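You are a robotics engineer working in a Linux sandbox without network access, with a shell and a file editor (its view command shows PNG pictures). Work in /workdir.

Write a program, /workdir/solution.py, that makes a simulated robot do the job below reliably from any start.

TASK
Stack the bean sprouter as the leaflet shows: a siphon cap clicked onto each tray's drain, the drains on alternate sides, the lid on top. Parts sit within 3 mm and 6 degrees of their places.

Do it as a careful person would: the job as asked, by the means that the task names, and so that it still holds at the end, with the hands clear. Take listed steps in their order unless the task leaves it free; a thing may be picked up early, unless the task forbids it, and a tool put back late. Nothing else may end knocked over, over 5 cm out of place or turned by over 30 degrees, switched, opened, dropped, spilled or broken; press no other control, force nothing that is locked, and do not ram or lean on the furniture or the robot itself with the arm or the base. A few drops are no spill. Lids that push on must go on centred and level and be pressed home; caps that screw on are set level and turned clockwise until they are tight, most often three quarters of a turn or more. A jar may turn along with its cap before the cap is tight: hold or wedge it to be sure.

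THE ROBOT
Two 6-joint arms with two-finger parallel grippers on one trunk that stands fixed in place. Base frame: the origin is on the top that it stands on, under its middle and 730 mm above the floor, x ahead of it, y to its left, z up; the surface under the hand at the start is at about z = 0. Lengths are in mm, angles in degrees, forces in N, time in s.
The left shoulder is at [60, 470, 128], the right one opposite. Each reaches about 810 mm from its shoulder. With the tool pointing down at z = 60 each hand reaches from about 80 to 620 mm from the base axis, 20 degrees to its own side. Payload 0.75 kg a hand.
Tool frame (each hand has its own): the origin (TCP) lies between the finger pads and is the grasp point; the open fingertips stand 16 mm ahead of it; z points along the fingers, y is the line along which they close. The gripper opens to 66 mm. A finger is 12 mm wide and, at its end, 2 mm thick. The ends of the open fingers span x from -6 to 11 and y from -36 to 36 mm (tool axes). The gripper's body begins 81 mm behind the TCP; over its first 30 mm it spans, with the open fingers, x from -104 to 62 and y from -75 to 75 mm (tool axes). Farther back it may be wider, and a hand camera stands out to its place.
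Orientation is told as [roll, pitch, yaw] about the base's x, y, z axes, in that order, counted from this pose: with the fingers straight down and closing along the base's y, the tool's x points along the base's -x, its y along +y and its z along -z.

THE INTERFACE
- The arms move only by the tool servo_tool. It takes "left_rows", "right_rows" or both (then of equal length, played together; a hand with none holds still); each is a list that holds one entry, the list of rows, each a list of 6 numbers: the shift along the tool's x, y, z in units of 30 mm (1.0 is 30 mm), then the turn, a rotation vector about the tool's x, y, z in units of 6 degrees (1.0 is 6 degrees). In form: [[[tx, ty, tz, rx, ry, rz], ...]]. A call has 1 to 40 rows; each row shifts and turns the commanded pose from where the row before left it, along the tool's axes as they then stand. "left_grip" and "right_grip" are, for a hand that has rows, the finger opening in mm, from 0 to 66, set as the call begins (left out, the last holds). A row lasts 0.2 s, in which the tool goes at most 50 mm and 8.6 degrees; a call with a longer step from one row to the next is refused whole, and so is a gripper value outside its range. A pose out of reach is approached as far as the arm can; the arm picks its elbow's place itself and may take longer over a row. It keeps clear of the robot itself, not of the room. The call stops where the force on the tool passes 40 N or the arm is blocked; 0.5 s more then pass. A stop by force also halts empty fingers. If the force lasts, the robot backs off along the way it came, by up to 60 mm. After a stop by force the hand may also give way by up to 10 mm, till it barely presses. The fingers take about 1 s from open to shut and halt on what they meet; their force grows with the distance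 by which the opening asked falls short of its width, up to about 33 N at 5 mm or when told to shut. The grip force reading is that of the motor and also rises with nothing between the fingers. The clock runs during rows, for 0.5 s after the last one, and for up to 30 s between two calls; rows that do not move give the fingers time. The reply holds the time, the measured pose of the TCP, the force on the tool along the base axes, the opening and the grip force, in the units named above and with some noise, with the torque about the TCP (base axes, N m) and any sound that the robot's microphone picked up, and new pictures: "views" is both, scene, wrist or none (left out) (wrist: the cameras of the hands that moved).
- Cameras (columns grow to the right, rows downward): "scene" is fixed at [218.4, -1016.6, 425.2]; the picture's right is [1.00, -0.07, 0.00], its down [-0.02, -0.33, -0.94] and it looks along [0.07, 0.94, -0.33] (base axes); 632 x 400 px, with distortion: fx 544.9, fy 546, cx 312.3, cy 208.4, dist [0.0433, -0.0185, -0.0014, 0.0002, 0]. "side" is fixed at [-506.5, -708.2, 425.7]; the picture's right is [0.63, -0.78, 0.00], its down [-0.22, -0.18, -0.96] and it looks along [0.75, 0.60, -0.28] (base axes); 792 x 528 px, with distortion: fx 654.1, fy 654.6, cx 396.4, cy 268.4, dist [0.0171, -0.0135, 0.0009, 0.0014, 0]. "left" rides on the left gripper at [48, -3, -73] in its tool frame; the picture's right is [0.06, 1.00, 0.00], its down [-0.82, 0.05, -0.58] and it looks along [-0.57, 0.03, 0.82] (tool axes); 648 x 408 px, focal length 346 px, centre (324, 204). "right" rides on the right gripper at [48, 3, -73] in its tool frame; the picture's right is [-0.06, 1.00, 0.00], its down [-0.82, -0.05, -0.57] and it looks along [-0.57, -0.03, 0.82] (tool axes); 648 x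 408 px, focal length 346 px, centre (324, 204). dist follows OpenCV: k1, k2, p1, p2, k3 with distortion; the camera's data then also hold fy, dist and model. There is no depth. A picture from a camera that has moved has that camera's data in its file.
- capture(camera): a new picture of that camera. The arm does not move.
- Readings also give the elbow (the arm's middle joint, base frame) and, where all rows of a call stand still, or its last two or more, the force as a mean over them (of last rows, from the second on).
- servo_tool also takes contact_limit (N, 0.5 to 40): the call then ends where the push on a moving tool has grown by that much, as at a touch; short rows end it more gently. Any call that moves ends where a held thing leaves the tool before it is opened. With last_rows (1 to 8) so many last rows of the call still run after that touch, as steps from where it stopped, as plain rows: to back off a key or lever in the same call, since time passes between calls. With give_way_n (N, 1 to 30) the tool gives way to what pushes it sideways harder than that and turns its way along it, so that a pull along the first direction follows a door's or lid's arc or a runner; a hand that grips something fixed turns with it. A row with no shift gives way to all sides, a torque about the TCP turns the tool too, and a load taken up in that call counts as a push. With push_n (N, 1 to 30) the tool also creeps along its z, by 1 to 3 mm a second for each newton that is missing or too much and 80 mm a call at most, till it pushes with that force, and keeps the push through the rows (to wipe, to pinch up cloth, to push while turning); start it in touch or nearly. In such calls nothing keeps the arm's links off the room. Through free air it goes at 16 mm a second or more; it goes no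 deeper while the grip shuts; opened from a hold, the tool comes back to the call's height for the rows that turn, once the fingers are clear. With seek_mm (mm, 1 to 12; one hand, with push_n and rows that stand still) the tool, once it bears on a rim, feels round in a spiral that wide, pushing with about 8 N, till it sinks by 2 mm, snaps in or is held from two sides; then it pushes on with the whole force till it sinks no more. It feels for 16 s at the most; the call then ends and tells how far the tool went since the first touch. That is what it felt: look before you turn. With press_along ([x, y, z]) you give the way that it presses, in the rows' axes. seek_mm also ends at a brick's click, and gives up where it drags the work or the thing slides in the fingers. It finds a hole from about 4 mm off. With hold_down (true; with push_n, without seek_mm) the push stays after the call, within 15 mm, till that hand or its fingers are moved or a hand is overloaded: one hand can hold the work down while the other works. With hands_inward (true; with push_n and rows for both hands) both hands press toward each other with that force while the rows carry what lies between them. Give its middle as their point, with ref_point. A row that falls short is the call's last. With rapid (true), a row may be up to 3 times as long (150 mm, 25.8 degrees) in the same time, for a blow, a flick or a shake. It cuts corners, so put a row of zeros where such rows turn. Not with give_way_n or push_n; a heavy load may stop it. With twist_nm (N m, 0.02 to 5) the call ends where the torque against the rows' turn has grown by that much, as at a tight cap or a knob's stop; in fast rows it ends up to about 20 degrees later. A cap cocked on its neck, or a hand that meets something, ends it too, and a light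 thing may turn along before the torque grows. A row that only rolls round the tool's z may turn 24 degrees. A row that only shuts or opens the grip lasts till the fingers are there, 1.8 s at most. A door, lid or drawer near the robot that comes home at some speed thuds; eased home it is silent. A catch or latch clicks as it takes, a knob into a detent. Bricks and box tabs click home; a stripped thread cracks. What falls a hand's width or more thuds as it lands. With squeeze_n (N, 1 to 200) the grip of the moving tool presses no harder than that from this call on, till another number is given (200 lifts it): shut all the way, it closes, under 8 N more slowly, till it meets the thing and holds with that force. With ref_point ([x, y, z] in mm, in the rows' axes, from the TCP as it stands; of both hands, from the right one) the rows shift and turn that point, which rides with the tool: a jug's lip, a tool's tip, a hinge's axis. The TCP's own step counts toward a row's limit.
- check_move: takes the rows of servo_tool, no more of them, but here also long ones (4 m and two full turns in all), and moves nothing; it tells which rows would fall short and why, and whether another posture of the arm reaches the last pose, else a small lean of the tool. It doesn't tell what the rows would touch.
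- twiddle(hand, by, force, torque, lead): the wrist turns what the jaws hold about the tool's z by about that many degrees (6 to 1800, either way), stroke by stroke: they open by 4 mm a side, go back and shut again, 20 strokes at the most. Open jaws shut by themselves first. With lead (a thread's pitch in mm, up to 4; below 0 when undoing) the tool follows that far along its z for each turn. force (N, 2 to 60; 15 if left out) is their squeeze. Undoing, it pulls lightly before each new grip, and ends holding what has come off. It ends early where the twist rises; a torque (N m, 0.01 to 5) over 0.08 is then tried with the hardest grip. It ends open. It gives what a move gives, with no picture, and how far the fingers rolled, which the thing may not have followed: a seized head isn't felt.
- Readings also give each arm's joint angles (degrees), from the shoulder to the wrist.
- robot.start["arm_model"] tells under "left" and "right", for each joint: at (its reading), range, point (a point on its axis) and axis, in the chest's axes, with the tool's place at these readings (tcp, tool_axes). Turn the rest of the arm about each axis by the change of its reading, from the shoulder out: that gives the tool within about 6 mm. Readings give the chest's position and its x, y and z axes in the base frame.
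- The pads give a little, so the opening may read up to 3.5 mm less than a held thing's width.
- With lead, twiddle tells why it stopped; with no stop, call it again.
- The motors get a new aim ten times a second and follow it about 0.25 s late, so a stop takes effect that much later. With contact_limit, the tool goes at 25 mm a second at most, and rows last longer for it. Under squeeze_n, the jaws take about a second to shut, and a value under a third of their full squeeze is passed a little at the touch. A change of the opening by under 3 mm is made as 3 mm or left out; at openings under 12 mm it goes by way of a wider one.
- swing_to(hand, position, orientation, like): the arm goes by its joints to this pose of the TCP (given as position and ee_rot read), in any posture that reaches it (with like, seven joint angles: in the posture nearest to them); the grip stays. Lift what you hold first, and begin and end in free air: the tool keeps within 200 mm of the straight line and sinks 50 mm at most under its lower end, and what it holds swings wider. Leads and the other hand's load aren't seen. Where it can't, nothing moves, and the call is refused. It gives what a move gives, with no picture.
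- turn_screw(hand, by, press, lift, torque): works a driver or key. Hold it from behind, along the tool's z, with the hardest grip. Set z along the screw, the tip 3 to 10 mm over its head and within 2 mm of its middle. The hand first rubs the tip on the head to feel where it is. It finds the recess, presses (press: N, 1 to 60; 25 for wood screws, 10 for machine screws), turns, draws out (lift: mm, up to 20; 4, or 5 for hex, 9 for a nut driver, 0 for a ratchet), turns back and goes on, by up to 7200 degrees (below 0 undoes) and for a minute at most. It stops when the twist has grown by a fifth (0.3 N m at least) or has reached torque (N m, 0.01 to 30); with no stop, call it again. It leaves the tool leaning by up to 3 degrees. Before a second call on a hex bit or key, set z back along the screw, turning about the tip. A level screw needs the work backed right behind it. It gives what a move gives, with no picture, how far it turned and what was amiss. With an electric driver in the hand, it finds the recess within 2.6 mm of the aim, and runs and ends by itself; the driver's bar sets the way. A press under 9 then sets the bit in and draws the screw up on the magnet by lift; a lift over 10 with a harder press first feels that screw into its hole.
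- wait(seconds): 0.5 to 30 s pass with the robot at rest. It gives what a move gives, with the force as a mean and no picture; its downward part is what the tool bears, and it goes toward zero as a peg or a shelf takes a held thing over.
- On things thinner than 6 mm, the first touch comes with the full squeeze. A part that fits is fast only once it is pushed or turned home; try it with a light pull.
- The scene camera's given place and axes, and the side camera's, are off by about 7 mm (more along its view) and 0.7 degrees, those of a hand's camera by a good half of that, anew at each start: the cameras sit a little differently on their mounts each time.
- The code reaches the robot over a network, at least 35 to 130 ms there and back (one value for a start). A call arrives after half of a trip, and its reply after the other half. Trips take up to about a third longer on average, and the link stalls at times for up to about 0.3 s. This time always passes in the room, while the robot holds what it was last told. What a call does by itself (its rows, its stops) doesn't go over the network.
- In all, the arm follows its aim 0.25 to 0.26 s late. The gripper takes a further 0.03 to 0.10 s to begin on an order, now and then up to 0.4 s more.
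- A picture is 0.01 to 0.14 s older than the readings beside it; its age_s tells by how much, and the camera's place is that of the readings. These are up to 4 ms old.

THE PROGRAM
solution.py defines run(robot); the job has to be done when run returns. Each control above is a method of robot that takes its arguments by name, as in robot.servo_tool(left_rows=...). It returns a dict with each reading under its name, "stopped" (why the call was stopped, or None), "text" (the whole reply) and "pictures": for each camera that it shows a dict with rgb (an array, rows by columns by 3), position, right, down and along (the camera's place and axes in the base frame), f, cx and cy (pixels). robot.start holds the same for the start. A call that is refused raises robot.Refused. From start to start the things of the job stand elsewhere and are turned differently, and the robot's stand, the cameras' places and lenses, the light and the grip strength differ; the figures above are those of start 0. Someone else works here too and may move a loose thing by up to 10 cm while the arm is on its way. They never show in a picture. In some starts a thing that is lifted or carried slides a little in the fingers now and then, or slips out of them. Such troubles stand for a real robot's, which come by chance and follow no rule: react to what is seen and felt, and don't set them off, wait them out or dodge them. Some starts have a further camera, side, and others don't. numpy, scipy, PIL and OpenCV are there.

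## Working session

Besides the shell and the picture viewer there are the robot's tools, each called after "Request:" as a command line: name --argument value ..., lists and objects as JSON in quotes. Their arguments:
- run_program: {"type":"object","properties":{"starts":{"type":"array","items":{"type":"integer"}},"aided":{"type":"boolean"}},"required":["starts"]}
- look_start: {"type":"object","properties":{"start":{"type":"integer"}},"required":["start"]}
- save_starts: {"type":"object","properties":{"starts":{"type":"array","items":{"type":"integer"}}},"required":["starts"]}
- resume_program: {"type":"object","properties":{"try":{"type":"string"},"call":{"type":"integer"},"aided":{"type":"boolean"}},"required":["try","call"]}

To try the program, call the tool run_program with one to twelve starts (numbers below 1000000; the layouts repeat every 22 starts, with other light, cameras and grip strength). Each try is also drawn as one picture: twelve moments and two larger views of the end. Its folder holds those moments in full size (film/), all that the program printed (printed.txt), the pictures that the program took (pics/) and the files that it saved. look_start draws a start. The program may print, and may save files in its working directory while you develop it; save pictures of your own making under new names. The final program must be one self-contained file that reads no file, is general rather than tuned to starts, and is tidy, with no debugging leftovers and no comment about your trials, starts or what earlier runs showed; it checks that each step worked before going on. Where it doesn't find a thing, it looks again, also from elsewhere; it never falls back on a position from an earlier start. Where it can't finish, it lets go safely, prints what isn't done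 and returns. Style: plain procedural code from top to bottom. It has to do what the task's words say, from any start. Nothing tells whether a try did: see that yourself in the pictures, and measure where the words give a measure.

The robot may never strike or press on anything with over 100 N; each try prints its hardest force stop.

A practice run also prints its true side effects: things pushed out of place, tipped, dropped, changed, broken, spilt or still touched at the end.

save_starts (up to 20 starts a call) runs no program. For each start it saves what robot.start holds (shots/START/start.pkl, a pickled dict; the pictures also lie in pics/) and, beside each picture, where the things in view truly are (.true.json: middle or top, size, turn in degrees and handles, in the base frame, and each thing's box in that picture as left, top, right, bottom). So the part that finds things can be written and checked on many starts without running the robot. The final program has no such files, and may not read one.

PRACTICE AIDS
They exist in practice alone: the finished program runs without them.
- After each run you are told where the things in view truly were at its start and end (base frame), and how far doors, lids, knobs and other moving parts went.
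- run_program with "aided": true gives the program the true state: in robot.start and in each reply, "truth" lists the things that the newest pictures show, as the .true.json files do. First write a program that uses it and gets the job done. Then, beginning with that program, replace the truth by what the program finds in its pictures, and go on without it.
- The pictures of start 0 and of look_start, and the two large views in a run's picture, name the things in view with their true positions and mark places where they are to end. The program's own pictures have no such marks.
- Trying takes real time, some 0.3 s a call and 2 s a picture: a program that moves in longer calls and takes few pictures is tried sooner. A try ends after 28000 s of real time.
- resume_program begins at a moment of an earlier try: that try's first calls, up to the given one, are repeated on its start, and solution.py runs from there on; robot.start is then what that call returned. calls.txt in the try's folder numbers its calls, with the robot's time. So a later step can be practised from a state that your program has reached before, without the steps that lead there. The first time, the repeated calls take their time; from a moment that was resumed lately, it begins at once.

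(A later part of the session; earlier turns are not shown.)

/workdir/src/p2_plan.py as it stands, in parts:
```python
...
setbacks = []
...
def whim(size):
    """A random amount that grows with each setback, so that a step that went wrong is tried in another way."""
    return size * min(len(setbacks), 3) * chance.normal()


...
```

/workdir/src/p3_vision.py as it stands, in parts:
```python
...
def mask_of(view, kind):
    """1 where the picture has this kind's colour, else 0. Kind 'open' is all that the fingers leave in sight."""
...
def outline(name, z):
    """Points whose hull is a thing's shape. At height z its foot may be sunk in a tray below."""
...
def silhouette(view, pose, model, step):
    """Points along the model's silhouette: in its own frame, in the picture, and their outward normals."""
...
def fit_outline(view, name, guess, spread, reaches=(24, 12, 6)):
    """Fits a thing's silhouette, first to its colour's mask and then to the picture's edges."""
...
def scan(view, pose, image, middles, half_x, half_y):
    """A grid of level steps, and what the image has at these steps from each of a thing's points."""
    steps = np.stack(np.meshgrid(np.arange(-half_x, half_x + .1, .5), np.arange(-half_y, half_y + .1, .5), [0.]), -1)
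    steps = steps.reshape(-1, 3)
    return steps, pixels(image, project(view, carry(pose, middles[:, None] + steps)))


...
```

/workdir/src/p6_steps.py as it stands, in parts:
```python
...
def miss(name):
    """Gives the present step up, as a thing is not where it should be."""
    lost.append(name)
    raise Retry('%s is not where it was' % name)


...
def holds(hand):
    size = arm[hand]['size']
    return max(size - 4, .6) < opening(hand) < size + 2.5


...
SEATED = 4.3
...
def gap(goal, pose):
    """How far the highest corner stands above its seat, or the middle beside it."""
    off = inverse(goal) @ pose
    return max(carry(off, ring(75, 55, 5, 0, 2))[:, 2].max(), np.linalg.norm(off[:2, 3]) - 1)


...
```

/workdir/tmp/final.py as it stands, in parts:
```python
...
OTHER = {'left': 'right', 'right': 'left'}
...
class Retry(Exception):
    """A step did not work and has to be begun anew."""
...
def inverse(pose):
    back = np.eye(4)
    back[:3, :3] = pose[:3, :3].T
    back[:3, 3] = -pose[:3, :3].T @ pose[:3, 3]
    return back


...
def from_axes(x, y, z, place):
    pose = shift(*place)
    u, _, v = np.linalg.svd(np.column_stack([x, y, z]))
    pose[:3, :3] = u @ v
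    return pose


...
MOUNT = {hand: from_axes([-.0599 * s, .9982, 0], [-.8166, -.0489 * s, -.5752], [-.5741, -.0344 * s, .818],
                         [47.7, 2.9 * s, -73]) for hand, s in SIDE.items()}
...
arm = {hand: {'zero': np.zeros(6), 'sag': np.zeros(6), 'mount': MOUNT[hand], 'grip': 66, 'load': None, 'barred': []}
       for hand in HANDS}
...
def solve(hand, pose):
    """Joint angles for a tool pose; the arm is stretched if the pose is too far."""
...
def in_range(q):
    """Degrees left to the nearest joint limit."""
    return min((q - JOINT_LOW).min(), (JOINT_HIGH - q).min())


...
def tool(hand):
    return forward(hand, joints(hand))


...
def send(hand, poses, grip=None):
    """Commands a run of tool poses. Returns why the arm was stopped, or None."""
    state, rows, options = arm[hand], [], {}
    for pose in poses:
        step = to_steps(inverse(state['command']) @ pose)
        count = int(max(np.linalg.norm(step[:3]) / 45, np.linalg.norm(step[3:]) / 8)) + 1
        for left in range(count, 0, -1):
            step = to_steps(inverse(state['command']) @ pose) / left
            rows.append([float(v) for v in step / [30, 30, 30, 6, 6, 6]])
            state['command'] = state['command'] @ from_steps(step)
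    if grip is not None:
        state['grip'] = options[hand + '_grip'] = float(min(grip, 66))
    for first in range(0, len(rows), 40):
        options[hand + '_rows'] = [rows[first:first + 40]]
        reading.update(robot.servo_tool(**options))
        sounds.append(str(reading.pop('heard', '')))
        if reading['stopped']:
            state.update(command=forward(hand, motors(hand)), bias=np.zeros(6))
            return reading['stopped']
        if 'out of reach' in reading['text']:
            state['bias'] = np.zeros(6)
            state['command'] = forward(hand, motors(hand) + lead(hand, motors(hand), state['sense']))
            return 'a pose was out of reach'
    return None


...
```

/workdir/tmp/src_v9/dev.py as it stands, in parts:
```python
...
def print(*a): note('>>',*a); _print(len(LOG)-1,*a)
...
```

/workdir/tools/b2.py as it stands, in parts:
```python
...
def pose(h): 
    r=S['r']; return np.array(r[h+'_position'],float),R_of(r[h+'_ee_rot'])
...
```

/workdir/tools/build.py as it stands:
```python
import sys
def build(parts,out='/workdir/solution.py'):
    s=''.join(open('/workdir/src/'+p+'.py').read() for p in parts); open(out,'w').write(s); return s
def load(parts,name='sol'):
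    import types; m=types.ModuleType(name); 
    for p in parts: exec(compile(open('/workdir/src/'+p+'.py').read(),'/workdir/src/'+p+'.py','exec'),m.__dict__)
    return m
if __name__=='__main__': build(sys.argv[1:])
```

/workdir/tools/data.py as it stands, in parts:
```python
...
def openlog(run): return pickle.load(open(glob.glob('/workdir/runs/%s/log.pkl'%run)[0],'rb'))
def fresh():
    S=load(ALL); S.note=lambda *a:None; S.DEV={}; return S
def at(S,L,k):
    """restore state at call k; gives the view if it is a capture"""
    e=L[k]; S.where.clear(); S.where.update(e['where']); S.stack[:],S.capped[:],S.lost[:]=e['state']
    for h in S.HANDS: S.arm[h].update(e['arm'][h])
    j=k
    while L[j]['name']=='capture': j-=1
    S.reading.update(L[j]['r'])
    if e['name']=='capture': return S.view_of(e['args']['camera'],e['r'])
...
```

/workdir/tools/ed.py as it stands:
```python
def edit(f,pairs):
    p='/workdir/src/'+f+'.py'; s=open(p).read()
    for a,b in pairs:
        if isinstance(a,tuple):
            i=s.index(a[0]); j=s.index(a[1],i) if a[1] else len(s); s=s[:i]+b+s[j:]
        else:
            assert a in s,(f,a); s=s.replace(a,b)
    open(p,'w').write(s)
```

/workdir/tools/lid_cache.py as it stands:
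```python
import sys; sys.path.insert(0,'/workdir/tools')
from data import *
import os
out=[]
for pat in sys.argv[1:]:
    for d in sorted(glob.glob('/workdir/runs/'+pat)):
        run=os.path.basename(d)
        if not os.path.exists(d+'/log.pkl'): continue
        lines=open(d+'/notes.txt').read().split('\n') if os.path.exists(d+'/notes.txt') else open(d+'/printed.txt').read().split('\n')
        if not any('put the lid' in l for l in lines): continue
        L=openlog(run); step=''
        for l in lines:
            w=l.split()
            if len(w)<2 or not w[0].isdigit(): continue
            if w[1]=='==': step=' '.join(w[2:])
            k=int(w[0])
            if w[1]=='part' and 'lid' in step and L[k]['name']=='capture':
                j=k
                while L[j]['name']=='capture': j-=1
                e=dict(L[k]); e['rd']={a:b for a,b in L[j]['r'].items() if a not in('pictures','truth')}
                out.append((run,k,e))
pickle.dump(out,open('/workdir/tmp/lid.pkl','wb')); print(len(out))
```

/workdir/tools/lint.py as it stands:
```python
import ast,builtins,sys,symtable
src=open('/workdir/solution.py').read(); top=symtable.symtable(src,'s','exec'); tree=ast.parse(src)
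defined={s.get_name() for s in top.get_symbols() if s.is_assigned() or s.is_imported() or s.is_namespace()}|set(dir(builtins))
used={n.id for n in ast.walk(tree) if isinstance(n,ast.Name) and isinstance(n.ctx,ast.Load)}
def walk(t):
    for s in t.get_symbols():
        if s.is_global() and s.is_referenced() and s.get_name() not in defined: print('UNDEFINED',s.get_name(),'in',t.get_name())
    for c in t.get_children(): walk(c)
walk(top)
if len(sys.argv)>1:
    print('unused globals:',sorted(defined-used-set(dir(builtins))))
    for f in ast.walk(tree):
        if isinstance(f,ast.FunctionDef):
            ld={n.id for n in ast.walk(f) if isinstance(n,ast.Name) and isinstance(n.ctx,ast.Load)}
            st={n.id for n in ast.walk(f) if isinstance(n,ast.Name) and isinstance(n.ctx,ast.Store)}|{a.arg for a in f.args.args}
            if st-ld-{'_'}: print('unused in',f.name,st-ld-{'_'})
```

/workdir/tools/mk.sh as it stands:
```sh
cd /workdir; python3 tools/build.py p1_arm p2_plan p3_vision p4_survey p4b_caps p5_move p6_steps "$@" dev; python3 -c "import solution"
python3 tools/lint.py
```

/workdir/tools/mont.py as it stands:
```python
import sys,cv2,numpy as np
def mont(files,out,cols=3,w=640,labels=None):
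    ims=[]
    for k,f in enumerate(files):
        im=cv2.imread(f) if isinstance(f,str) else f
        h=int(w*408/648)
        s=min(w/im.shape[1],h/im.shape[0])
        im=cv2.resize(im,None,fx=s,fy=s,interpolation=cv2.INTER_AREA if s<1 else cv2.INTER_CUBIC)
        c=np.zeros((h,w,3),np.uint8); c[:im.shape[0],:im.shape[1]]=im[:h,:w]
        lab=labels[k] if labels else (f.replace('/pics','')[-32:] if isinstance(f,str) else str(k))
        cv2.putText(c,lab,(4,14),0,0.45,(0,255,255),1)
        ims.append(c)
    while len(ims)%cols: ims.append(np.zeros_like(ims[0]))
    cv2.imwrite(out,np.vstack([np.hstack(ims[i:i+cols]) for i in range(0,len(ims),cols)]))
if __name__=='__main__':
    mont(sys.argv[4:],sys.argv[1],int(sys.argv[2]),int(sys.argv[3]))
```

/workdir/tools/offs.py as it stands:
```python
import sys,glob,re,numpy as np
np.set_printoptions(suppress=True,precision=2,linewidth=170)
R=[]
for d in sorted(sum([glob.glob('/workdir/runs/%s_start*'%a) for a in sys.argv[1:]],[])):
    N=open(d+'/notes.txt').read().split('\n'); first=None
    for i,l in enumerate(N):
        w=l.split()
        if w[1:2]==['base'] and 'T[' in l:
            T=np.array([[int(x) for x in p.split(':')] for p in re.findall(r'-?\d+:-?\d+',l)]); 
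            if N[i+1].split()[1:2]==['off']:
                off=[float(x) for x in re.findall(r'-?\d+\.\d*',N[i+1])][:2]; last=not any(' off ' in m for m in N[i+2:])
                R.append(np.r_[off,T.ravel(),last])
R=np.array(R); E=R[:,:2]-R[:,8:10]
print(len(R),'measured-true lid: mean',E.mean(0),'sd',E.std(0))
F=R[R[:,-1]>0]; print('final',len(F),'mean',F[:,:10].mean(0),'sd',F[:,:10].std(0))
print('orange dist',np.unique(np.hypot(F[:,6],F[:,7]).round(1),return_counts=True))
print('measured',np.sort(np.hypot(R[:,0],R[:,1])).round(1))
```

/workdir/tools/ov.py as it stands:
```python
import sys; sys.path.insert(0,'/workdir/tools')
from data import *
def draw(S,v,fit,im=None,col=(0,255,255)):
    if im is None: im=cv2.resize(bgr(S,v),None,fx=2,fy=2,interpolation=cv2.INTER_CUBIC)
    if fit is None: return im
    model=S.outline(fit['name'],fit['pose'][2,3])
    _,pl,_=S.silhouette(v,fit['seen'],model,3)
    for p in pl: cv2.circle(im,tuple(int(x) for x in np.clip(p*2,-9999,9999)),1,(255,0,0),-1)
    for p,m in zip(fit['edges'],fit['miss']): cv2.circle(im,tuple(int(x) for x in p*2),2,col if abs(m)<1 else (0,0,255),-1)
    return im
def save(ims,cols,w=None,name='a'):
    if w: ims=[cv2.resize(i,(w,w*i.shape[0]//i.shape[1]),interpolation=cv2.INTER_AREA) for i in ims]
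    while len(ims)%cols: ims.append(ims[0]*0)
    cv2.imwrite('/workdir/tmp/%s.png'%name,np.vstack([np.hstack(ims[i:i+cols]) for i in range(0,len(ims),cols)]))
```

View /workdir/tmp/a.png

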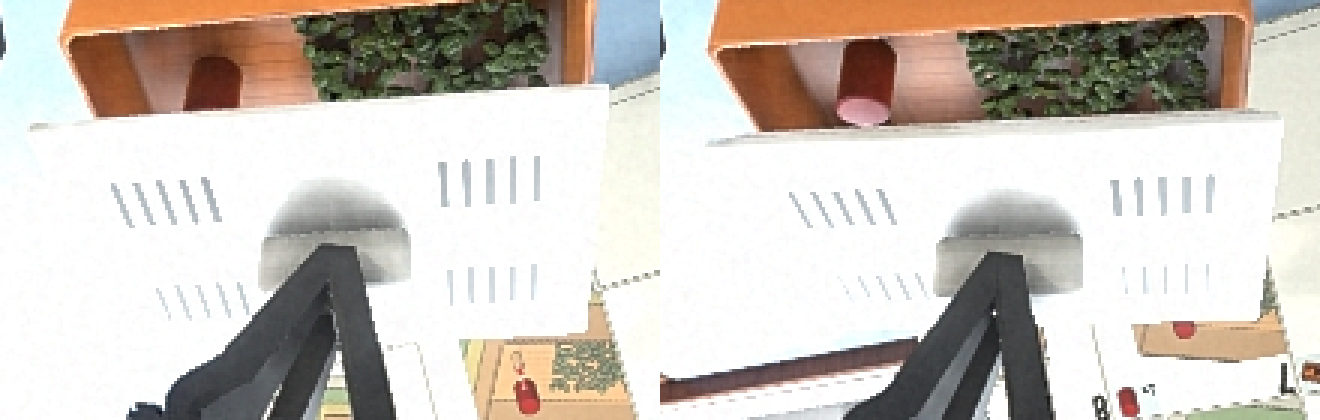

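```bash
cd /workdir; export OMP_NUM_THREADS=1; rm -rf tmp/src_v10; cp -r src tmp/src_v10; mv tmp/lid.pkl tmp/lid_a.pkl; python3 tools/lid_cache.py '04[0125]_*'; python3 tools/ev_lid.py old .4 | cut -c1-200
```

```text
321
time each 0.2547264099121094
321 none 2 rms [0.34 0.39 0.3  0.58] match [0.46 0.59 0.64 0.72]
('045_start171', 458) eye [ -31. -235.  198.] m 0.00 None None 1
('045_start171', 485) eye [ 43. 265. 161.] m 0.00 None None 2
```

```bash
cd /workdir; export OMP_NUM_THREADS=1; cat > tmp/e.py <<'E'
import sys; sys.path.insert(0,'/workdir/tools')
from ed import edit
edit('p3_vision',[("""        weight = np.maximum(scan(view, pose, dark, middles, 3.5, 13.5)[1] - .08, 0)
        good = (least > .7 * usual) & (usual > .5 * usual.max()) & (weight.mean(1) > .02)
""","""        _, seen = scan(view, pose, dark, middles, 3.5, 13.5)
        weight = np.maximum(seen / np.clip(np.percentile(seen.max(1), 40), .17, .5) - .16, 0)
        good = (least > .7 * usual) & (usual > .5 * usual.max()) & (weight.mean(1) > .04)
""")])
E
python3 tmp/e.py; python3 tools/ev_lid.py new .4 | cut -c1-200
```

```text
time each 0.25565547735148875
321 none 0 rms [0.35 0.39 0.3  0.58] match [0.46 0.59 0.64 0.72]
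```

```bash
cd /workdir; export OMP_NUM_THREADS=1; cat tools/ov.py; cat > tmp/t.py <<'E'
import sys; sys.path.insert(0,'/workdir/tools')
from data import *
S=fresh(); L=openlog('045_start171'); out=[]
for k in (334,361,377):
    v=at(S,L,k); g=S.tool('right')@S.arm['right']['held']
    f=S.fit_outline(v,'orange',g,(6,6,6,3,3,3),(40,24,12,6)); print(k,f['match'])
    im=v['rgb'][...,::-1].copy(); m=S.mask_of(v,'orange')
    a=cv2.resize(im,None,fx=2.5,fy=2.5,interpolation=cv2.INTER_CUBIC)
    pts,pl,_=S.silhouette(v,f['seen'],S.outline('orange',g[2,3]),6)
    for p in pl: cv2.circle(a,tuple((p*2.5).astype(int)),1,(0,0,0),-1)
    for p,ms in zip(f['edges'],f['miss']): cv2.circle(a,tuple((p*2.5).astype(int)),2,(255,0,0) if abs(ms)<1 else (255,0,255),-1)
    b=cv2.resize((im*(.25+.75*m[...,None])).astype(np.uint8),None,fx=2.5,fy=2.5,interpolation=cv2.INTER_NEAREST)
    out.append(np.hstack([a[250:720,430:1080],b[250:720,430:1080]]))
cv2.imwrite('tmp/a.png',np.vstack(out))
E
python3 tmp/t.py
```

```text
import sys; sys.path.insert(0,'/workdir/tools')
from data import *
def draw(S,v,fit,im=None,col=(0,255,255)):
    if im is None: im=cv2.resize(bgr(S,v),None,fx=2,fy=2,interpolation=cv2.INTER_CUBIC)
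    if fit is None: return im
    model=S.outline(fit['name'],fit['pose'][2,3])
    _,pl,_=S.silhouette(v,fit['seen'],model,3)
    for p in pl: cv2.circle(im,tuple(int(x) for x in np.clip(p*2,-9999,9999)),1,(255,0,0),-1)
    for p,m in zip(fit['edges'],fit['miss']): cv2.circle(im,tuple(int(x) for x in p*2),2,col if abs(m)<1 else (0,0,255),-1)
    return im
def save(ims,cols,w=None,name='a'):
    if w: ims=[cv2.resize(i,(w,w*i.shape[0]//i.shape[1]),interpolation=cv2.INTER_AREA) for i in ims]
    while len(ims)%cols: ims.append(ims[0]*0)
    cv2.imwrite('/workdir/tmp/%s.png'%name,np.vstack([np.hstack(ims[i:i+cols]) for i in range(0,len(ims),cols)]))
334 0.39759036144578314
361 0.4943820224719101
377 0.5662650602409639
```

View /workdir/tmp/a.png

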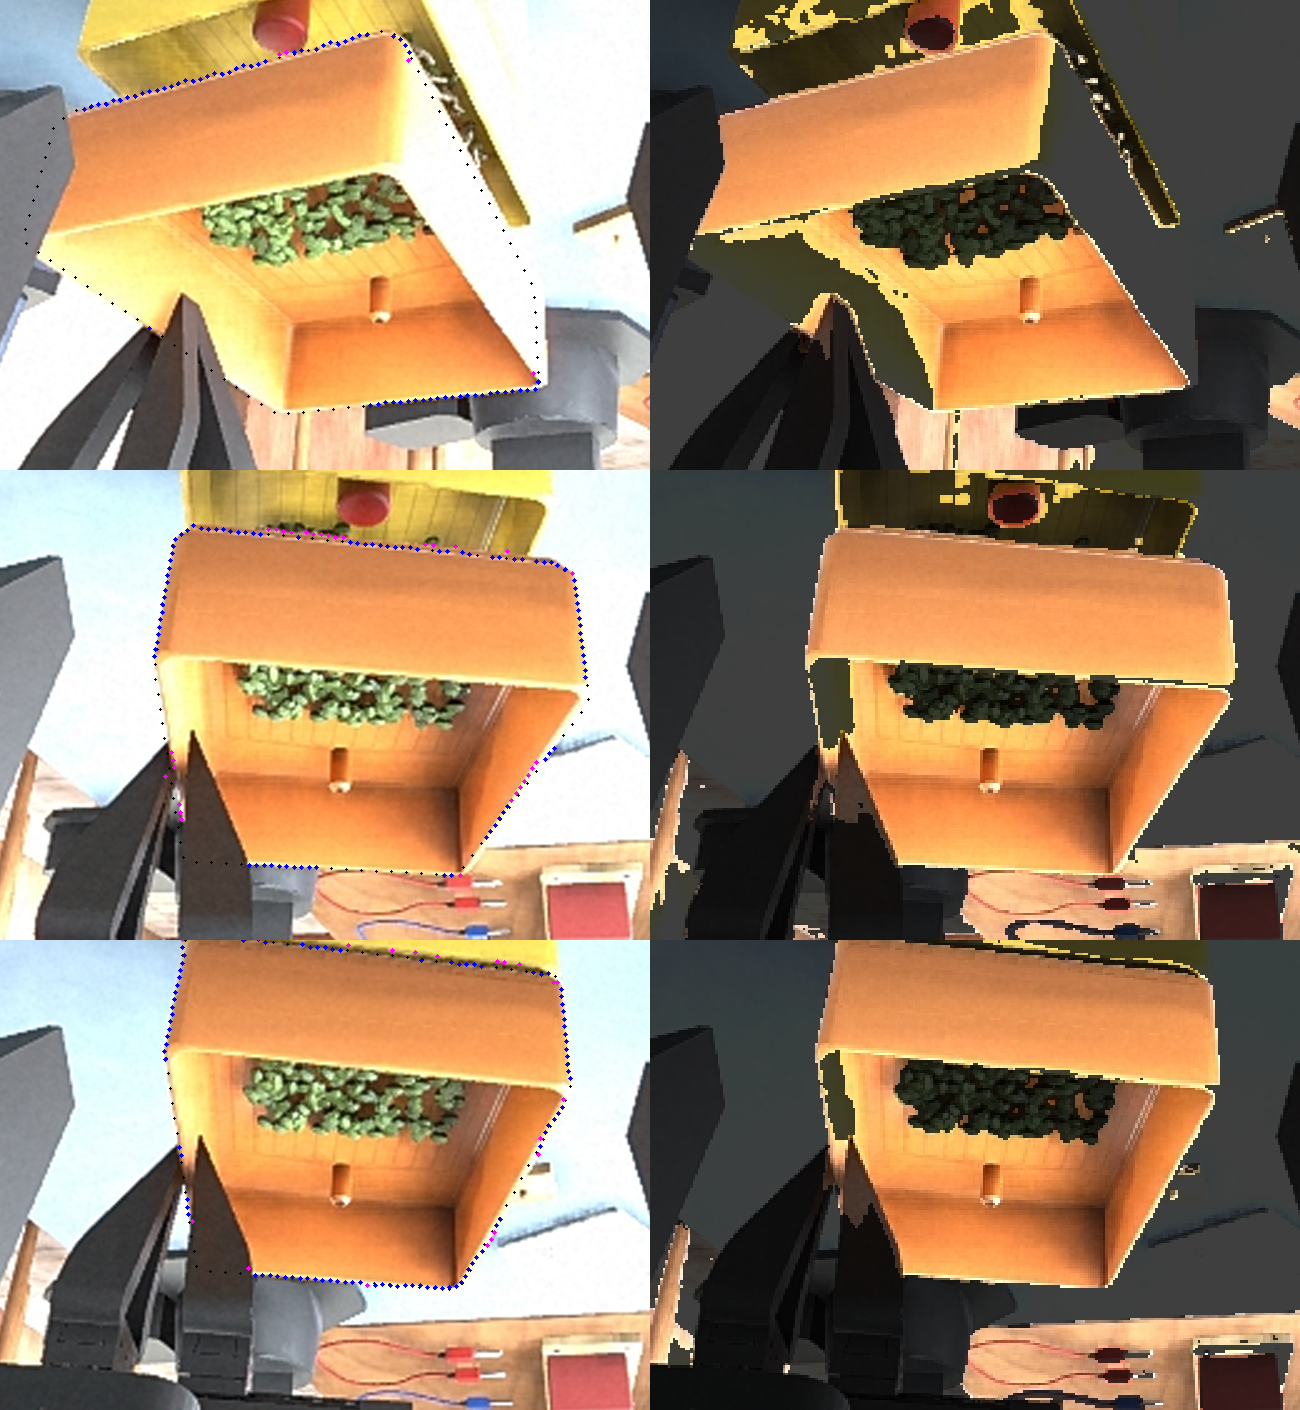

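```bash
cd /workdir; ls runs/044_start176/pics/*.png | sed 's/.*\///' | sed -n 20,60p | tr '\n' ' '; sed -n 1,14p runs/045_start176/notes.txt; cat tools/mont.py
```

```text
045_right.png 048_right.png 050_right.png 053_right.png 055_right.png 058_right.png 063_left.png 067_left.png 076_right.png 079_right.png 083_right.png 090_right.png 092_right.png 096_right.png 102_right.png 108_right.png 125_left.png 129_left.png 138_right.png 141_right.png 145_right.png 149_right.png 151_right.png 155_right.png 160_right.png 166_right.png 169_right.png 175_right.png 179_right.png 192_right.png 202_right.png 213_right.png 222_right.png 231_right.png 233_right.png 249_right.png 264_left.png 268_left.png 277_right.png 279_right.png 283_right.png 0 == find the parts
46 == stack the green tray
48 look green [-0.4 0. 0.2 -0.3 0. -0.1] 1.0 0.96 2.6
48 plan left 21 [ 0. 53.5 35. ] 0 3
51 above [ 0.2 -0.5 0.8 -0.4 -0.1 0.1] 0.99 0.37
57 grip green 2.4 [0.9 1.4 0.5]
59 ref [-1.6 -0.8 -1.3 -0.1 0. -0.1] 1.0 1.0
61 part [ 4.7 -3.4 28.8 0.1 -0.1 -0.3] 0.91 'gap 29.0'
65 part [-0.7 -0.4 12.9 0.1 -0.3 -0.1] 0.92 'gap 13.4'
67 part [ 0.9 0.7 11.9 0.4 -0.7 -0. ] 0.92 'gap 13.2'
70 part [-0.2 0.2 1.3 -0.1 -0. 0. ] 0.91 'gap 1.4'
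73 part [-0.2 0.3 0.6 0.5 -0.2 -0.1] 0.96 'gap 1.3'
73 == click a cap into the green tray
78 inspect cap0 [ 162.6 -193.6 7.6] [-0.5 -2.2 1.4 1.2 0.6 0. ] vote 0.98 1.0
import sys,cv2,numpy as np
def mont(files,out,cols=3,w=640,labels=None):
    ims=[]
    for k,f in enumerate(files):
        im=cv2.imread(f) if isinstance(f,str) else f
        h=int(w*408/648)
        s=min(w/im.shape[1],h/im.shape[0])
        im=cv2.resize(im,None,fx=s,fy=s,interpolation=cv2.INTER_AREA if s<1 else cv2.INTER_CUBIC)
        c=np.zeros((h,w,3),np.uint8); c[:im.shape[0],:im.shape[1]]=im[:h,:w]
        lab=labels[k] if labels else (f.replace('/pics','')[-32:] if isinstance(f,str) else str(k))
        cv2.putText(c,lab,(4,14),0,0.45,(0,255,255),1)
        ims.append(c)
    while len(ims)%cols: ims.append(np.zeros_like(ims[0]))
    cv2.imwrite(out,np.vstack([np.hstack(ims[i:i+cols]) for i in range(0,len(ims),cols)]))
if __name__=='__main__':
    mont(sys.argv[4:],sys.argv[1],int(sys.argv[2]),int(sys.argv[3]))
```

```bash
cd /workdir; P=runs/044_start176/pics; python3 tools/mont.py tmp/a.png 3 560 $P/076_right.png $P/079_right.png $P/083_right.png $P/090_right.png $P/092_right.png $P/096_right.png $P/102_right.png $P/108_right.png $P/151_right.png; sed -n 60,112p runs/044_start176/calls.txt | tr '\n' ';' | sed 's/servo_tool/s/g;s/capture/C/g'
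```

```text
60 146.3 s s;61 146.3 s C;62 147.4 s s;63 148.3 s s;64 149.3 s s;65 149.4 s C;66 150.4 s s;67 151.3 s s;68 152.3 s s;69 153.3 s s;70 154.2 s s;71 154.3 s C;72 155.9 s s;73 156.0 s C;74 164.6 s s;75 170.0 s s;76 170.0 s C;77 178.6 s s;78 187.2 s s;79 192.4 s s;80 192.4 s C;81 201.1 s s;82 209.7 s s;83 218.2 s s;84 219.2 s s;85 219.2 s C;86 254.4 s s;87 256.0 s s;88 266.1 s s;89 270.3 s s;90 272.1 s s;91 273.6 s s;92 275.2 s s;93 276.3 s s;94 278.3 s s;95 280.5 s s;96 284.6 s s;97 286.7 s s;98 297.6 s s;99 297.7 s C;100 303.9 s s;101 306.8 s s;102 306.8 s C;103 307.8 s s;104 308.8 s s;105 309.8 s s;106 311.3 s s;107 312.3 s s;108 313.3 s s;109 315.2 s s;110 317.0 s s;111 317.1 s C;112 325.7 s s;
```

View /workdir/tmp/a.png

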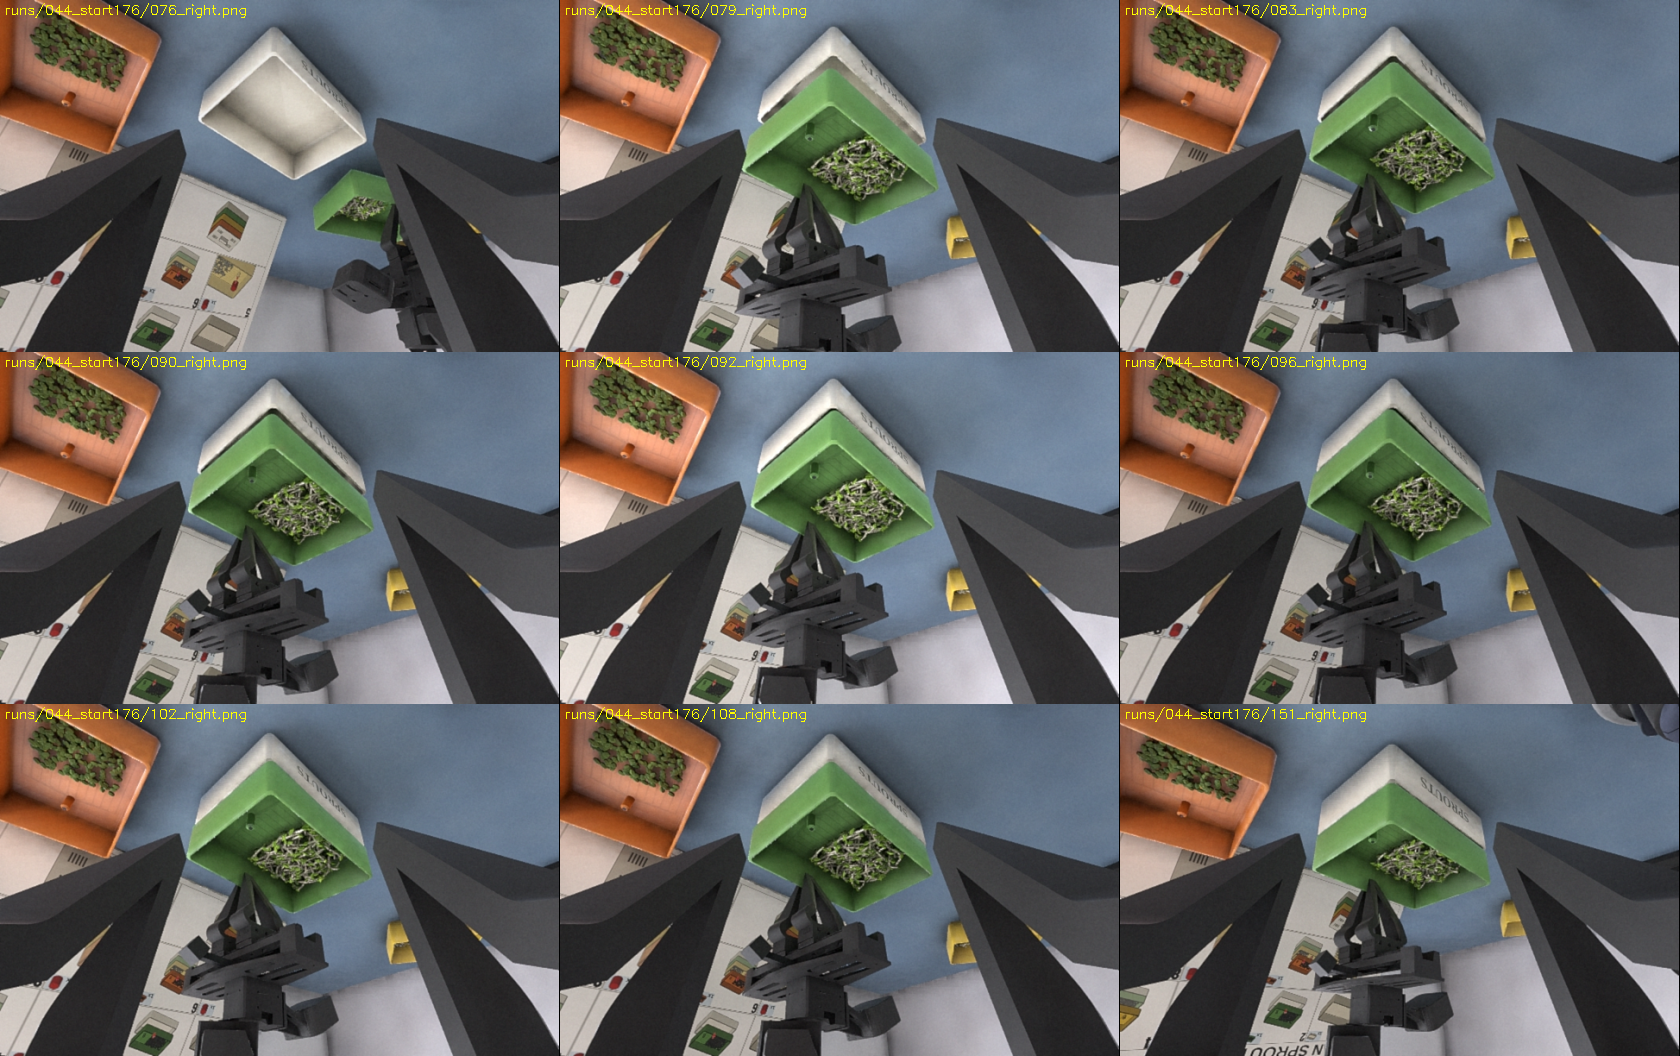

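```bash
cd /workdir; cat > tmp/t.py <<'E'
import sys,glob,json,numpy as np
sys.path.insert(0,'/workdir/tools')
from data import *
S=fresh(); np.set_printoptions(precision=0)
d=sys.argv[1]; C=[l.split() for l in open(d+'/calls.txt') if 'capture' in l]
F=[f for f in sorted(glob.glob(d+'/pics/*.json')) if '/000_' not in f]
for c,f in list(zip(C,F))[int(sys.argv[2]):]:
    j=json.load(open(f)); h='left' if 'left' in f[-10:] else 'right'
    T=S.from_axes(j['right'],j['down'],j['along'],j['position'])@S.inverse(S.MOUNT[h])
    print(c[0],c[1],f.split('/')[-1][:5],T[:3,3],S.solve(h,T))
E
python3 tmp/t.py runs/044_start180 22
```

```text
51 140.3 068_l [195. 255.  90.] [-45.  -5. 126. -18.  72. -47.]
59 150.0 077_r [169. -98. 216.] [ 77.  -7. 103.  -7.  65.  17.]
61 154.3 079_r [169. -98. 216.] [ 77.  -7. 103.  -7.  65.  17.]
65 157.4 084_r [169. -98. 216.] [ 77.  -7. 103.  -7.  65.  17.]
68 159.5 087_r [169. -98. 216.] [ 77.  -7. 103.  -7.  65.  17.]
71 162.8 090_r [169. -98. 216.] [ 77.  -7. 103.  -7.  65.  17.]
74 176.7 094_r [169. -97. 215.] [ 77.  -7. 103.  -7.  65.  17.]
77 181.7 098_r [169. -97. 215.] [ 77.  -7. 103.  -7.  65.  17.]
82 203.5 104_r [  58. -121.   96.] [108.  -1. 125. -41.  54. 100.]
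88 235.8 112_r [  51. -122.  112.] [107.  -5. 125. -37.  53.  97.]
92 252.5 118_r [121. -85.  49.] [ 88.  12. 112. -18.  53. -97.]
104 276.5 131_r [ 135. -235.   44.] [ 63.  -3. 133.  14.  59.  55.]
113 294.6 141_r [ 105. -213.   58.] [111.  -1. 139. -48.  64. 139.]
122 314.9 151_r [ 125. -220.   44.] [ 92.  20. 114. -21.  88. -21.]
131 335.2 161_r [ 126. -231.   60.] [  74.  -10.  136.    0.   55. -137.]
141 346.5 172_r [ 131. -228.   52.] [  74.   -9.  137.   -1.   51. -136.]
144 360.7 176_r [300.  11. 137.] [65. 39. 49. -4. 91. 93.]
158 379.4 191_r [296.   9. 138.] [64. 38. 50. -1. 91. 93.]
175 412.3 209_l [229. 426. 241.] [-13. -31. 117.  -1. 100.  -1.]
178 425.4 213_l [291. 363.  90.] [-24. -13. 131.  -1.  62. 122.]
186 435.0 221_r [ 175. -107.  265.] [74. -9. 96. -2. 73. 13.]
188 444.7 224_r [ 175. -107.  265.] [74. -9. 96. -2. 73. 13.]
192 447.7 228_r [ 175. -107.  265.] [74. -9. 96. -2. 73. 13.]
194 448.8 230_r [ 175. -107.  265.] [74. -9. 96. -2. 73. 13.]
196 450.6 232_r [ 175. -107.  265.] [74. -9. 96. -2. 73. 13.]
199 464.3 235_r [ 175. -107.  264.] [74. -9. 96. -2. 73. 13.]
202 468.4 239_r [ 175. -106.  264.] [74. -9. 96. -2. 73. 13.]
207 490.6 244_r [ 383. -172.   95.] [  29.   24.   88.   31.   79. -116.]
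210 495.1 248_r [ 331. -120.   60.] [  46.   23.   92.   16.   67. -107.]
222 521.0 261_r [ 341. -128.   54.] [ 57.  21.  97. -17.  59.  94.]
232 545.5 271_r [ 339. -142.   44.] [  33.   36.   84.   37.   87. -129.]
243 568.9 283_r [ 348. -139.   49.] [33. 36. 83. 38. 86. 50.]
251 585.3 292_r [ 342. -132.   59.] [47. 25. 88.  8. 73. 43.]
261 596.8 302_r [ 341. -133.   48.] [47. 26. 88.  7. 72. 44.]
263 601.4 304_r [219.  51. 190.] [ 70.  42.  34.   9. 102.  99.]
278 634.0 320_l [211.  46. 179.] [-70.  18.  74.  -1.  87. -58.]
291 663.9 334_r [ 232. -241.  230.] [ 47. -20. 111.   9.  80. -45.]
295 680.2 339_r [ 274. -140.   92.] [ 58.  10. 104.  -1.  64. 148.]
305 692.0 349_l [335. 166. 293.] [-39.   9.  68. -19. 100.  75.]
308 708.0 352_l [335. 165. 292.] [-39.   9.  68. -19. 100.  75.]
312 711.1 356_l [335. 165. 292.] [-39.   9.  68. -19. 100.  75.]
317 715.1 362_l [335. 165. 292.] [-39.   9.  68. -19. 100.  75.]
319 716.8 364_l [335. 165. 292.] [-39.   9.  68. -19. 100.  75.]
322 732.1 367_l [335. 165. 291.] [-39.   9.  68. -19. 100.  75.]
325 736.4 370_l [335. 165. 291.] [-39.   9.  68. -19. 100.  75.]
330 758.8 376_r [  98. -213.  109.] [ 91. -33. 151. -23.  32.  46.]
333 765.1 379_r [ 120. -146.   52.] [ 92.  -8. 150. -98.  21. 126.]
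345 790.5 391_r [ 164. -150.   35.] [ 53.  27. 104.  34.  86.  37.]
354 806.0 401_r [ 164. -131.   64.] [ 63.  12. 110.  19.  67.  53.]
364 817.5 411_r [ 164. -134.   49.] [ 63.  13. 111.  19.  65.  53.]
367 830.1 414_r [289.  17. 225.] [  71.   39.   33.  -19.  103. -101.]
381 864.0 429_l [291.  11. 221.] [ -63.   37.   36.   -1.  107. -125.]
393 889.0 442_r [ 344. -412.  241.] [ 11. -10.  99.   1.  95.  10.]
396 899.3 445_r [ 382. -403.   77.] [  9.  -4. 126.   5.  48. -30.]
405 909.7 454_l [102. 115. 323.] [-89.  -2.  75.  10. 101. -59.]
407 916.8 456_l [102. 114. 323.] [-89.  -2.  75.  10. 101. -59.]
411 920.0 460_l [102. 114. 323.] [-89.  -2.  75.  10. 101. -59.]
418 926.1 467_l [102. 114. 323.] [-89.  -2.  75.  10. 101. -59.]
420 928.0 469_l [102. 114. 322.] [-89.  -2.  75.  10. 101. -59.]
423 943.5 473_l [102. 114. 322.] [-89.  -2.  75.  10. 101. -59.]
424 943.7 474_l [102. 114. 322.] [-89.  -2.  75.  10. 101. -59.]
426 945.4 476_l [102. 114. 322.] [-89.  -2.  75.  10. 101. -59.]
453 972.4 503_l [102. 113. 321.] [-89.  -2.  75.  10. 101. -59.]
456 976.9 506_l [102. 113. 321.] [-89.  -2.  75.  10. 101. -59.]
```

```bash
cd /workdir; export OMP_NUM_THREADS=1; cat > tmp/e.py <<'E'
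import sys; sys.path.insert(0,'/workdir/tools')
from ed import edit
edit('p2_plan',[("setbacks = []\n","setbacks = []\npoor_viewpoints = []\n")])
edit('p6_steps',[("""        return (grazing + behind / 8 + abs(slant - 45) / 2 + max(0, 15 - in_range(solve(eye, pose)))
                + 2 * max(0, 30 - room) + whim(4))
""","""        tried = sum(max(0, 200 - np.linalg.norm(pose[:3, 3] - place)) for place in poor_viewpoints)
        return (grazing + behind / 8 + abs(slant - 45) / 2 + max(0, 15 - in_range(solve(eye, pose)))
                + 2 * max(0, 30 - room) + tried / 8 + whim(4))
"""),
("""    if pose is None or not holds(hand):
        raise Retry('the %s is not seen in the hand' % state['load'])
""","""    if not holds(hand):
        raise Retry('the %s has left the fingers' % state['load'])
    if pose is None:
        poor_viewpoints.append(tool(OTHER[hand])[:3, 3])
        raise Retry('the %s is not seen in the hand' % state['load'])
"""),
("""    if pose is None:
        miss(name)
    if gap(goal, pose) > SEATED:""","""    if pose is None:
        poor_viewpoints.append(tool(eye)[:3, 3])
        miss(name)
    if gap(goal, pose) > SEATED:"""),
("    setbacks.clear()\n","    setbacks.clear()\n    poor_viewpoints.clear()\n")])
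E
python3 tmp/e.py; mv tmp/lid.pkl tmp/lid_b.pkl; ln -s lid_a.pkl tmp/lid.pkl; python3 tools/ev_lid.py new .4 | cut -c1-200; sh tools/mk.sh
```

```text
time each 0.2402789280252549
412 none 0 rms [0.34 0.37 0.4  0.57] match [0.49 0.57 0.64 0.72]
('037_start117', 415) eye [256.   2. 157.] m 0.61 [-0.71 -1.48 -2.07] 1.3 1
('037_start117', 448) eye [261.   1. 164.] m 0.63 [-0.62 -1.59 -2.8 ] 0.6 0
('037_start117', 487) eye [259.   6. 185.] m 0.64 [-0.73 -1.53 -2.98] 0.1 1
```

Request:
run_program --starts '[182,183,184,185,186,187,188,189,190,191,192,193]' --aided true

```text
start 182: the simulator could not run this start; take another

start 183: the simulator could not run this start; take another

start 184: the simulator could not run this start; take another

start 185: the simulator could not run this start; take another

start 186: the simulator could not run this start; take another

start 187: the simulator could not run this start; take another

start 188: the simulator could not run this start; take another

start 189: the simulator could not run this start; take another

start 190: the simulator could not run this start; take another

start 191: the simulator could not run this start; take another

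start 192: the simulator could not run this start; take another

start 193: the simulator could not run this start; take another
```

```bash
cd /workdir; cp tmp/final_044.py solution.py; cat tools/sum.py | head -40; python3 tools/offs.py '046_*'
```

```text
import sys,os; sys.path.insert(0,'/workdir/tools')
from data import *
# one line a try: end offsets from the dish, straightening rounds, slip-on attempts, presses, hardest reading
for d in sorted(sum([glob.glob('/workdir/runs/%s_start*'%a) for a in sys.argv[1:]],[])):
    L=pickle.load(open(d+'/log.pkl','rb')); T={}; N=[l.split() for l in open(d+'/notes.txt') if l.strip()]
    for e in L:
        for t in e['r'].get('truth') or []:
            for n in ('dish','green','yellow','orange','lid'):
                if n in t['name']: T[n]=np.array(t['centre'])
    F=max((np.linalg.norm(e['r'].get(h+'_contact_force',0)),k) for k,e in enumerate(L) for h in ('left','right') if e['name']=='servo_tool')
    c=lambda w:sum(l[1:2]==[w] for l in N)
    off=[T[n][:2]-T['dish'][:2] for n in ('green','yellow','orange','lid')]
    print(os.path.basename(d),' '.join('%d:%d'%tuple(o) for o in off),'max %.1f'%max(np.linalg.norm(o) for o in off),'rounds',c('off'),'hover',c('edge'),'slips',c('low'),'press',[l[2] for l in N if l[1:2]==['pressed']],'F %.0f@%d'%F,'retry',c('>>')-1)
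Traceback (most recent call last):
  File "/workdir/tools/offs.py", line 13, in <module>
    R=np.array(R); E=R[:,:2]-R[:,8:10]
                     ~^^^^^^
IndexError: too many indices for array: array is 1-dimensional, but 2 were indexed
```

```bash
cd /workdir; ls -lat runs | head -6; ls -la runs/046* 2>/dev/null | head -20; df -h /workdir /tmp | tail -2; free -m; uptime; ps aux --sort=-%cpu | head -6 | cut -c1-160; ls -la --time-style=full-iso tmp/lid_new.pkl tmp/e.py src/p6_steps.py solution.py; cat tools/mk.sh; diff -r src tmp/src_v10
```

```text
total 880
drwxr-xr-x   4 agent agent  4096 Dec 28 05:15 046_start190
drwxr-xr-x   4 agent agent  4096 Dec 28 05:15 046_start183
drwxr-xr-x 218 agent agent 12288 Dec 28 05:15 .
drwxr-xr-x   4 agent agent  4096 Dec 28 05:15 046_start182
drwxr-xr-x   4 agent agent  4096 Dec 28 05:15 046_start184
runs/046_start182:
total 124
drwxr-xr-x   4 agent agent  4096 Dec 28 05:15 .
drwxr-xr-x 218 agent agent 12288 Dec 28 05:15 ..
drwxr-xr-x   2 agent agent  4096 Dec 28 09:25 .link
drwxr-xr-x   2 agent agent  4096 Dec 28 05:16 pics
-rw-r--r--   1 agent agent     0 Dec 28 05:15 printed.txt
-rw-r--r--   1 agent agent 98782 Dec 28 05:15 solution.py

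runs/046_start183:
total 124
drwxr-xr-x   4 agent agent  4096 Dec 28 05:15 .
drwxr-xr-x 218 agent agent 12288 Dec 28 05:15 ..
drwxr-xr-x   2 agent agent  4096 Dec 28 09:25 .link
drwxr-xr-x   2 agent agent  4096 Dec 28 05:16 pics
-rw-r--r--   1 agent agent     0 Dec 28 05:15 printed.txt
-rw-r--r--   1 agent agent 98782 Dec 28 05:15 solution.py

runs/046_start184:
total 124
/dev/vda        252G   22G   60G  27% /
/dev/vda        252G   22G   60G  27% /
               total        used        free      shared  buff/cache   available
Mem:            3984         384        3597          13         246        3600
Swap:              0           0           0
 09:26:00 up 16:01,  0 users,  load average: 10.50, 23.25, 24.28
USER       PID %CPU %MEM    VSZ   RSS TTY      STAT START   TIME COMMAND
root        51  6.3  0.0      0     0 ?        S    Dec27  61:08 [kswapd0]
root     14872  1.9  0.0      0     0 ?        I<   08:49   0:43 [kworker/1:0H-kblockd]
root         1  0.6  0.3  67520 15064 ?        S<Ll Dec27   5:57 /process_api --firecracker-init --addr 0.0.0.0:2024 --max-ws-buffer-size 32768 --block-local-co
root     14961  0.4  0.0      0     0 ?        I    09:23   0:00 [kdamond.0]
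-rw-r--r-- 1 agent agent  93302 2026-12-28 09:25:40.257749394 +0000 solution.py
-rw-r--r-- 1 agent agent  30685 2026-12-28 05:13:31.148707760 +0000 src/p6_steps.py
-rw-r--r-- 1 agent agent   1255 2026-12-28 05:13:31.126561897 +0000 tmp/e.py
-rw-r--r-- 1 agent agent 273697 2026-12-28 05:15:11.542566133 +0000 tmp/lid_new.pkl
cd /workdir; python3 tools/build.py p1_arm p2_plan p3_vision p4_survey p4b_caps p5_move p6_steps "$@" dev; python3 -c "import solution"
python3 tools/lint.py
diff -r src/p2_plan.py tmp/src_v10/p2_plan.py
19d18
< poor_viewpoints = []
diff -r src/p3_vision.py tmp/src_v10/p3_vision.py
295,297c295,296
<         _, seen = scan(view, pose, dark, middles, 3.5, 13.5)
<         weight = np.maximum(seen / np.clip(np.percentile(seen.max(1), 40), .17, .5) - .16, 0)
<         good = (least > .7 * usual) & (usual > .5 * usual.max()) & (weight.mean(1) > .04)
---
>         weight = np.maximum(scan(view, pose, dark, middles, 3.5, 13.5)[1] - .08, 0)
>         good = (least > .7 * usual) & (usual > .5 * usual.max()) & (weight.mean(1) > .02)
diff -r src/p6_steps.py tmp/src_v10/p6_steps.py
294d293
<         tried = sum(max(0, 200 - np.linalg.norm(pose[:3, 3] - place)) for place in poor_viewpoints)
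296c295
<                 + 2 * max(0, 30 - room) + tried / 8 + whim(4))
---
>                 + 2 * max(0, 30 - room) + whim(4))
334,337c333
<     if not holds(hand):
<         raise Retry('the %s has left the fingers' % state['load'])
<     if pose is None:
<         poor_viewpoints.append(tool(OTHER[hand])[:3, 3])
---
>     if pose is None or not holds(hand):
426d421
<         poor_viewpoints.append(tool(eye)[:3, 3])
664d658
<     poor_viewpoints.clear()
```

```bash
cd /workdir; for d in runs/046*; do echo $d $(ls $d/pics | wc -l) $(ls -t $d/pics | head -1) $(stat -c %y $d/pics $d/solution.py| cut -c12-19); done; for d in runs/042* runs/044*; do echo $d $(stat -c %y $d/solution.py $d/pics/000_left.png $d/pics| cut -c12-19); done; ls -la runs/045_start171/log.pkl; dmesg 2>/dev/null | tail -5; ls -la /dev/shm | head
```

```text
runs/046_start182 50 000_left.json 05:16:36 05:15:46
runs/046_start183 50 000_left.json 05:16:38 05:15:47
runs/046_start184 50 000_left.json 05:16:36 05:15:46
runs/046_start185 50 000_left.json 05:16:25 05:15:35
runs/046_start186 50 000_left.json 05:16:09 05:15:26
runs/046_start187 50 000_left.json 05:16:21 05:15:36
runs/046_start188 50 000_left.json 05:16:09 05:15:26
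runs/046_start189 50 000_left.json 05:16:24 05:15:35
runs/046_start190 50 000_left.json 05:16:35 05:15:47
runs/046_start191 50 000_left.json 05:16:12 05:15:27
runs/046_start192 50 000_left.json 05:16:24 05:15:36
runs/046_start193 50 000_left.json 05:16:11 05:15:27
runs/042_start146 03:27:43 00:00:00 03:37:59
runs/042_start147 03:27:42 00:00:00 03:41:59
runs/042_start148 03:27:44 00:00:00 03:40:02
runs/042_start149 03:27:34 00:00:00 03:37:35
runs/042_start150 03:27:33 00:00:00 03:38:35
runs/042_start151 03:27:34 00:00:00 03:40:10
runs/042_start152 03:27:34 00:00:00 03:39:56
runs/042_start153 03:27:59 00:00:00 03:38:11
runs/042_start154 03:27:44 00:00:00 03:38:33
runs/042_start155 03:27:59 00:00:00 03:38:10
runs/042_start156 03:27:57 00:00:00 03:39:20
runs/042_start157 03:27:58 00:00:00 03:39:59
runs/044_start170 04:45:43 00:00:00 04:56:45
runs/044_start171 04:45:32 00:00:00 04:57:03
runs/044_start172 04:45:44 00:00:00 04:55:21
runs/044_start173 04:45:42 00:00:00 04:56:26
runs/044_start174 04:45:54 00:00:00 04:55:07
runs/044_start175 04:45:42 00:00:00 04:55:47
runs/044_start176 04:45:33 00:00:00 04:58:11
runs/044_start177 04:45:33 00:00:00 04:55:07
runs/044_start178 04:45:56 00:00:00 04:56:51
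runs/044_start179 04:45:55 00:00:00 04:55:39
runs/044_start180 04:45:32 00:00:00 04:55:41
runs/044_start181 04:45:56 00:00:00 04:55:25
-rw-r--r-- 1 agent agent 88462617 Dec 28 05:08 runs/045_start171/log.pkl
total 0
drwxrwxrwt 2 root root   40 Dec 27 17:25 .
drwxr-xr-x 5 root root 2180 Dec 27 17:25 ..
```

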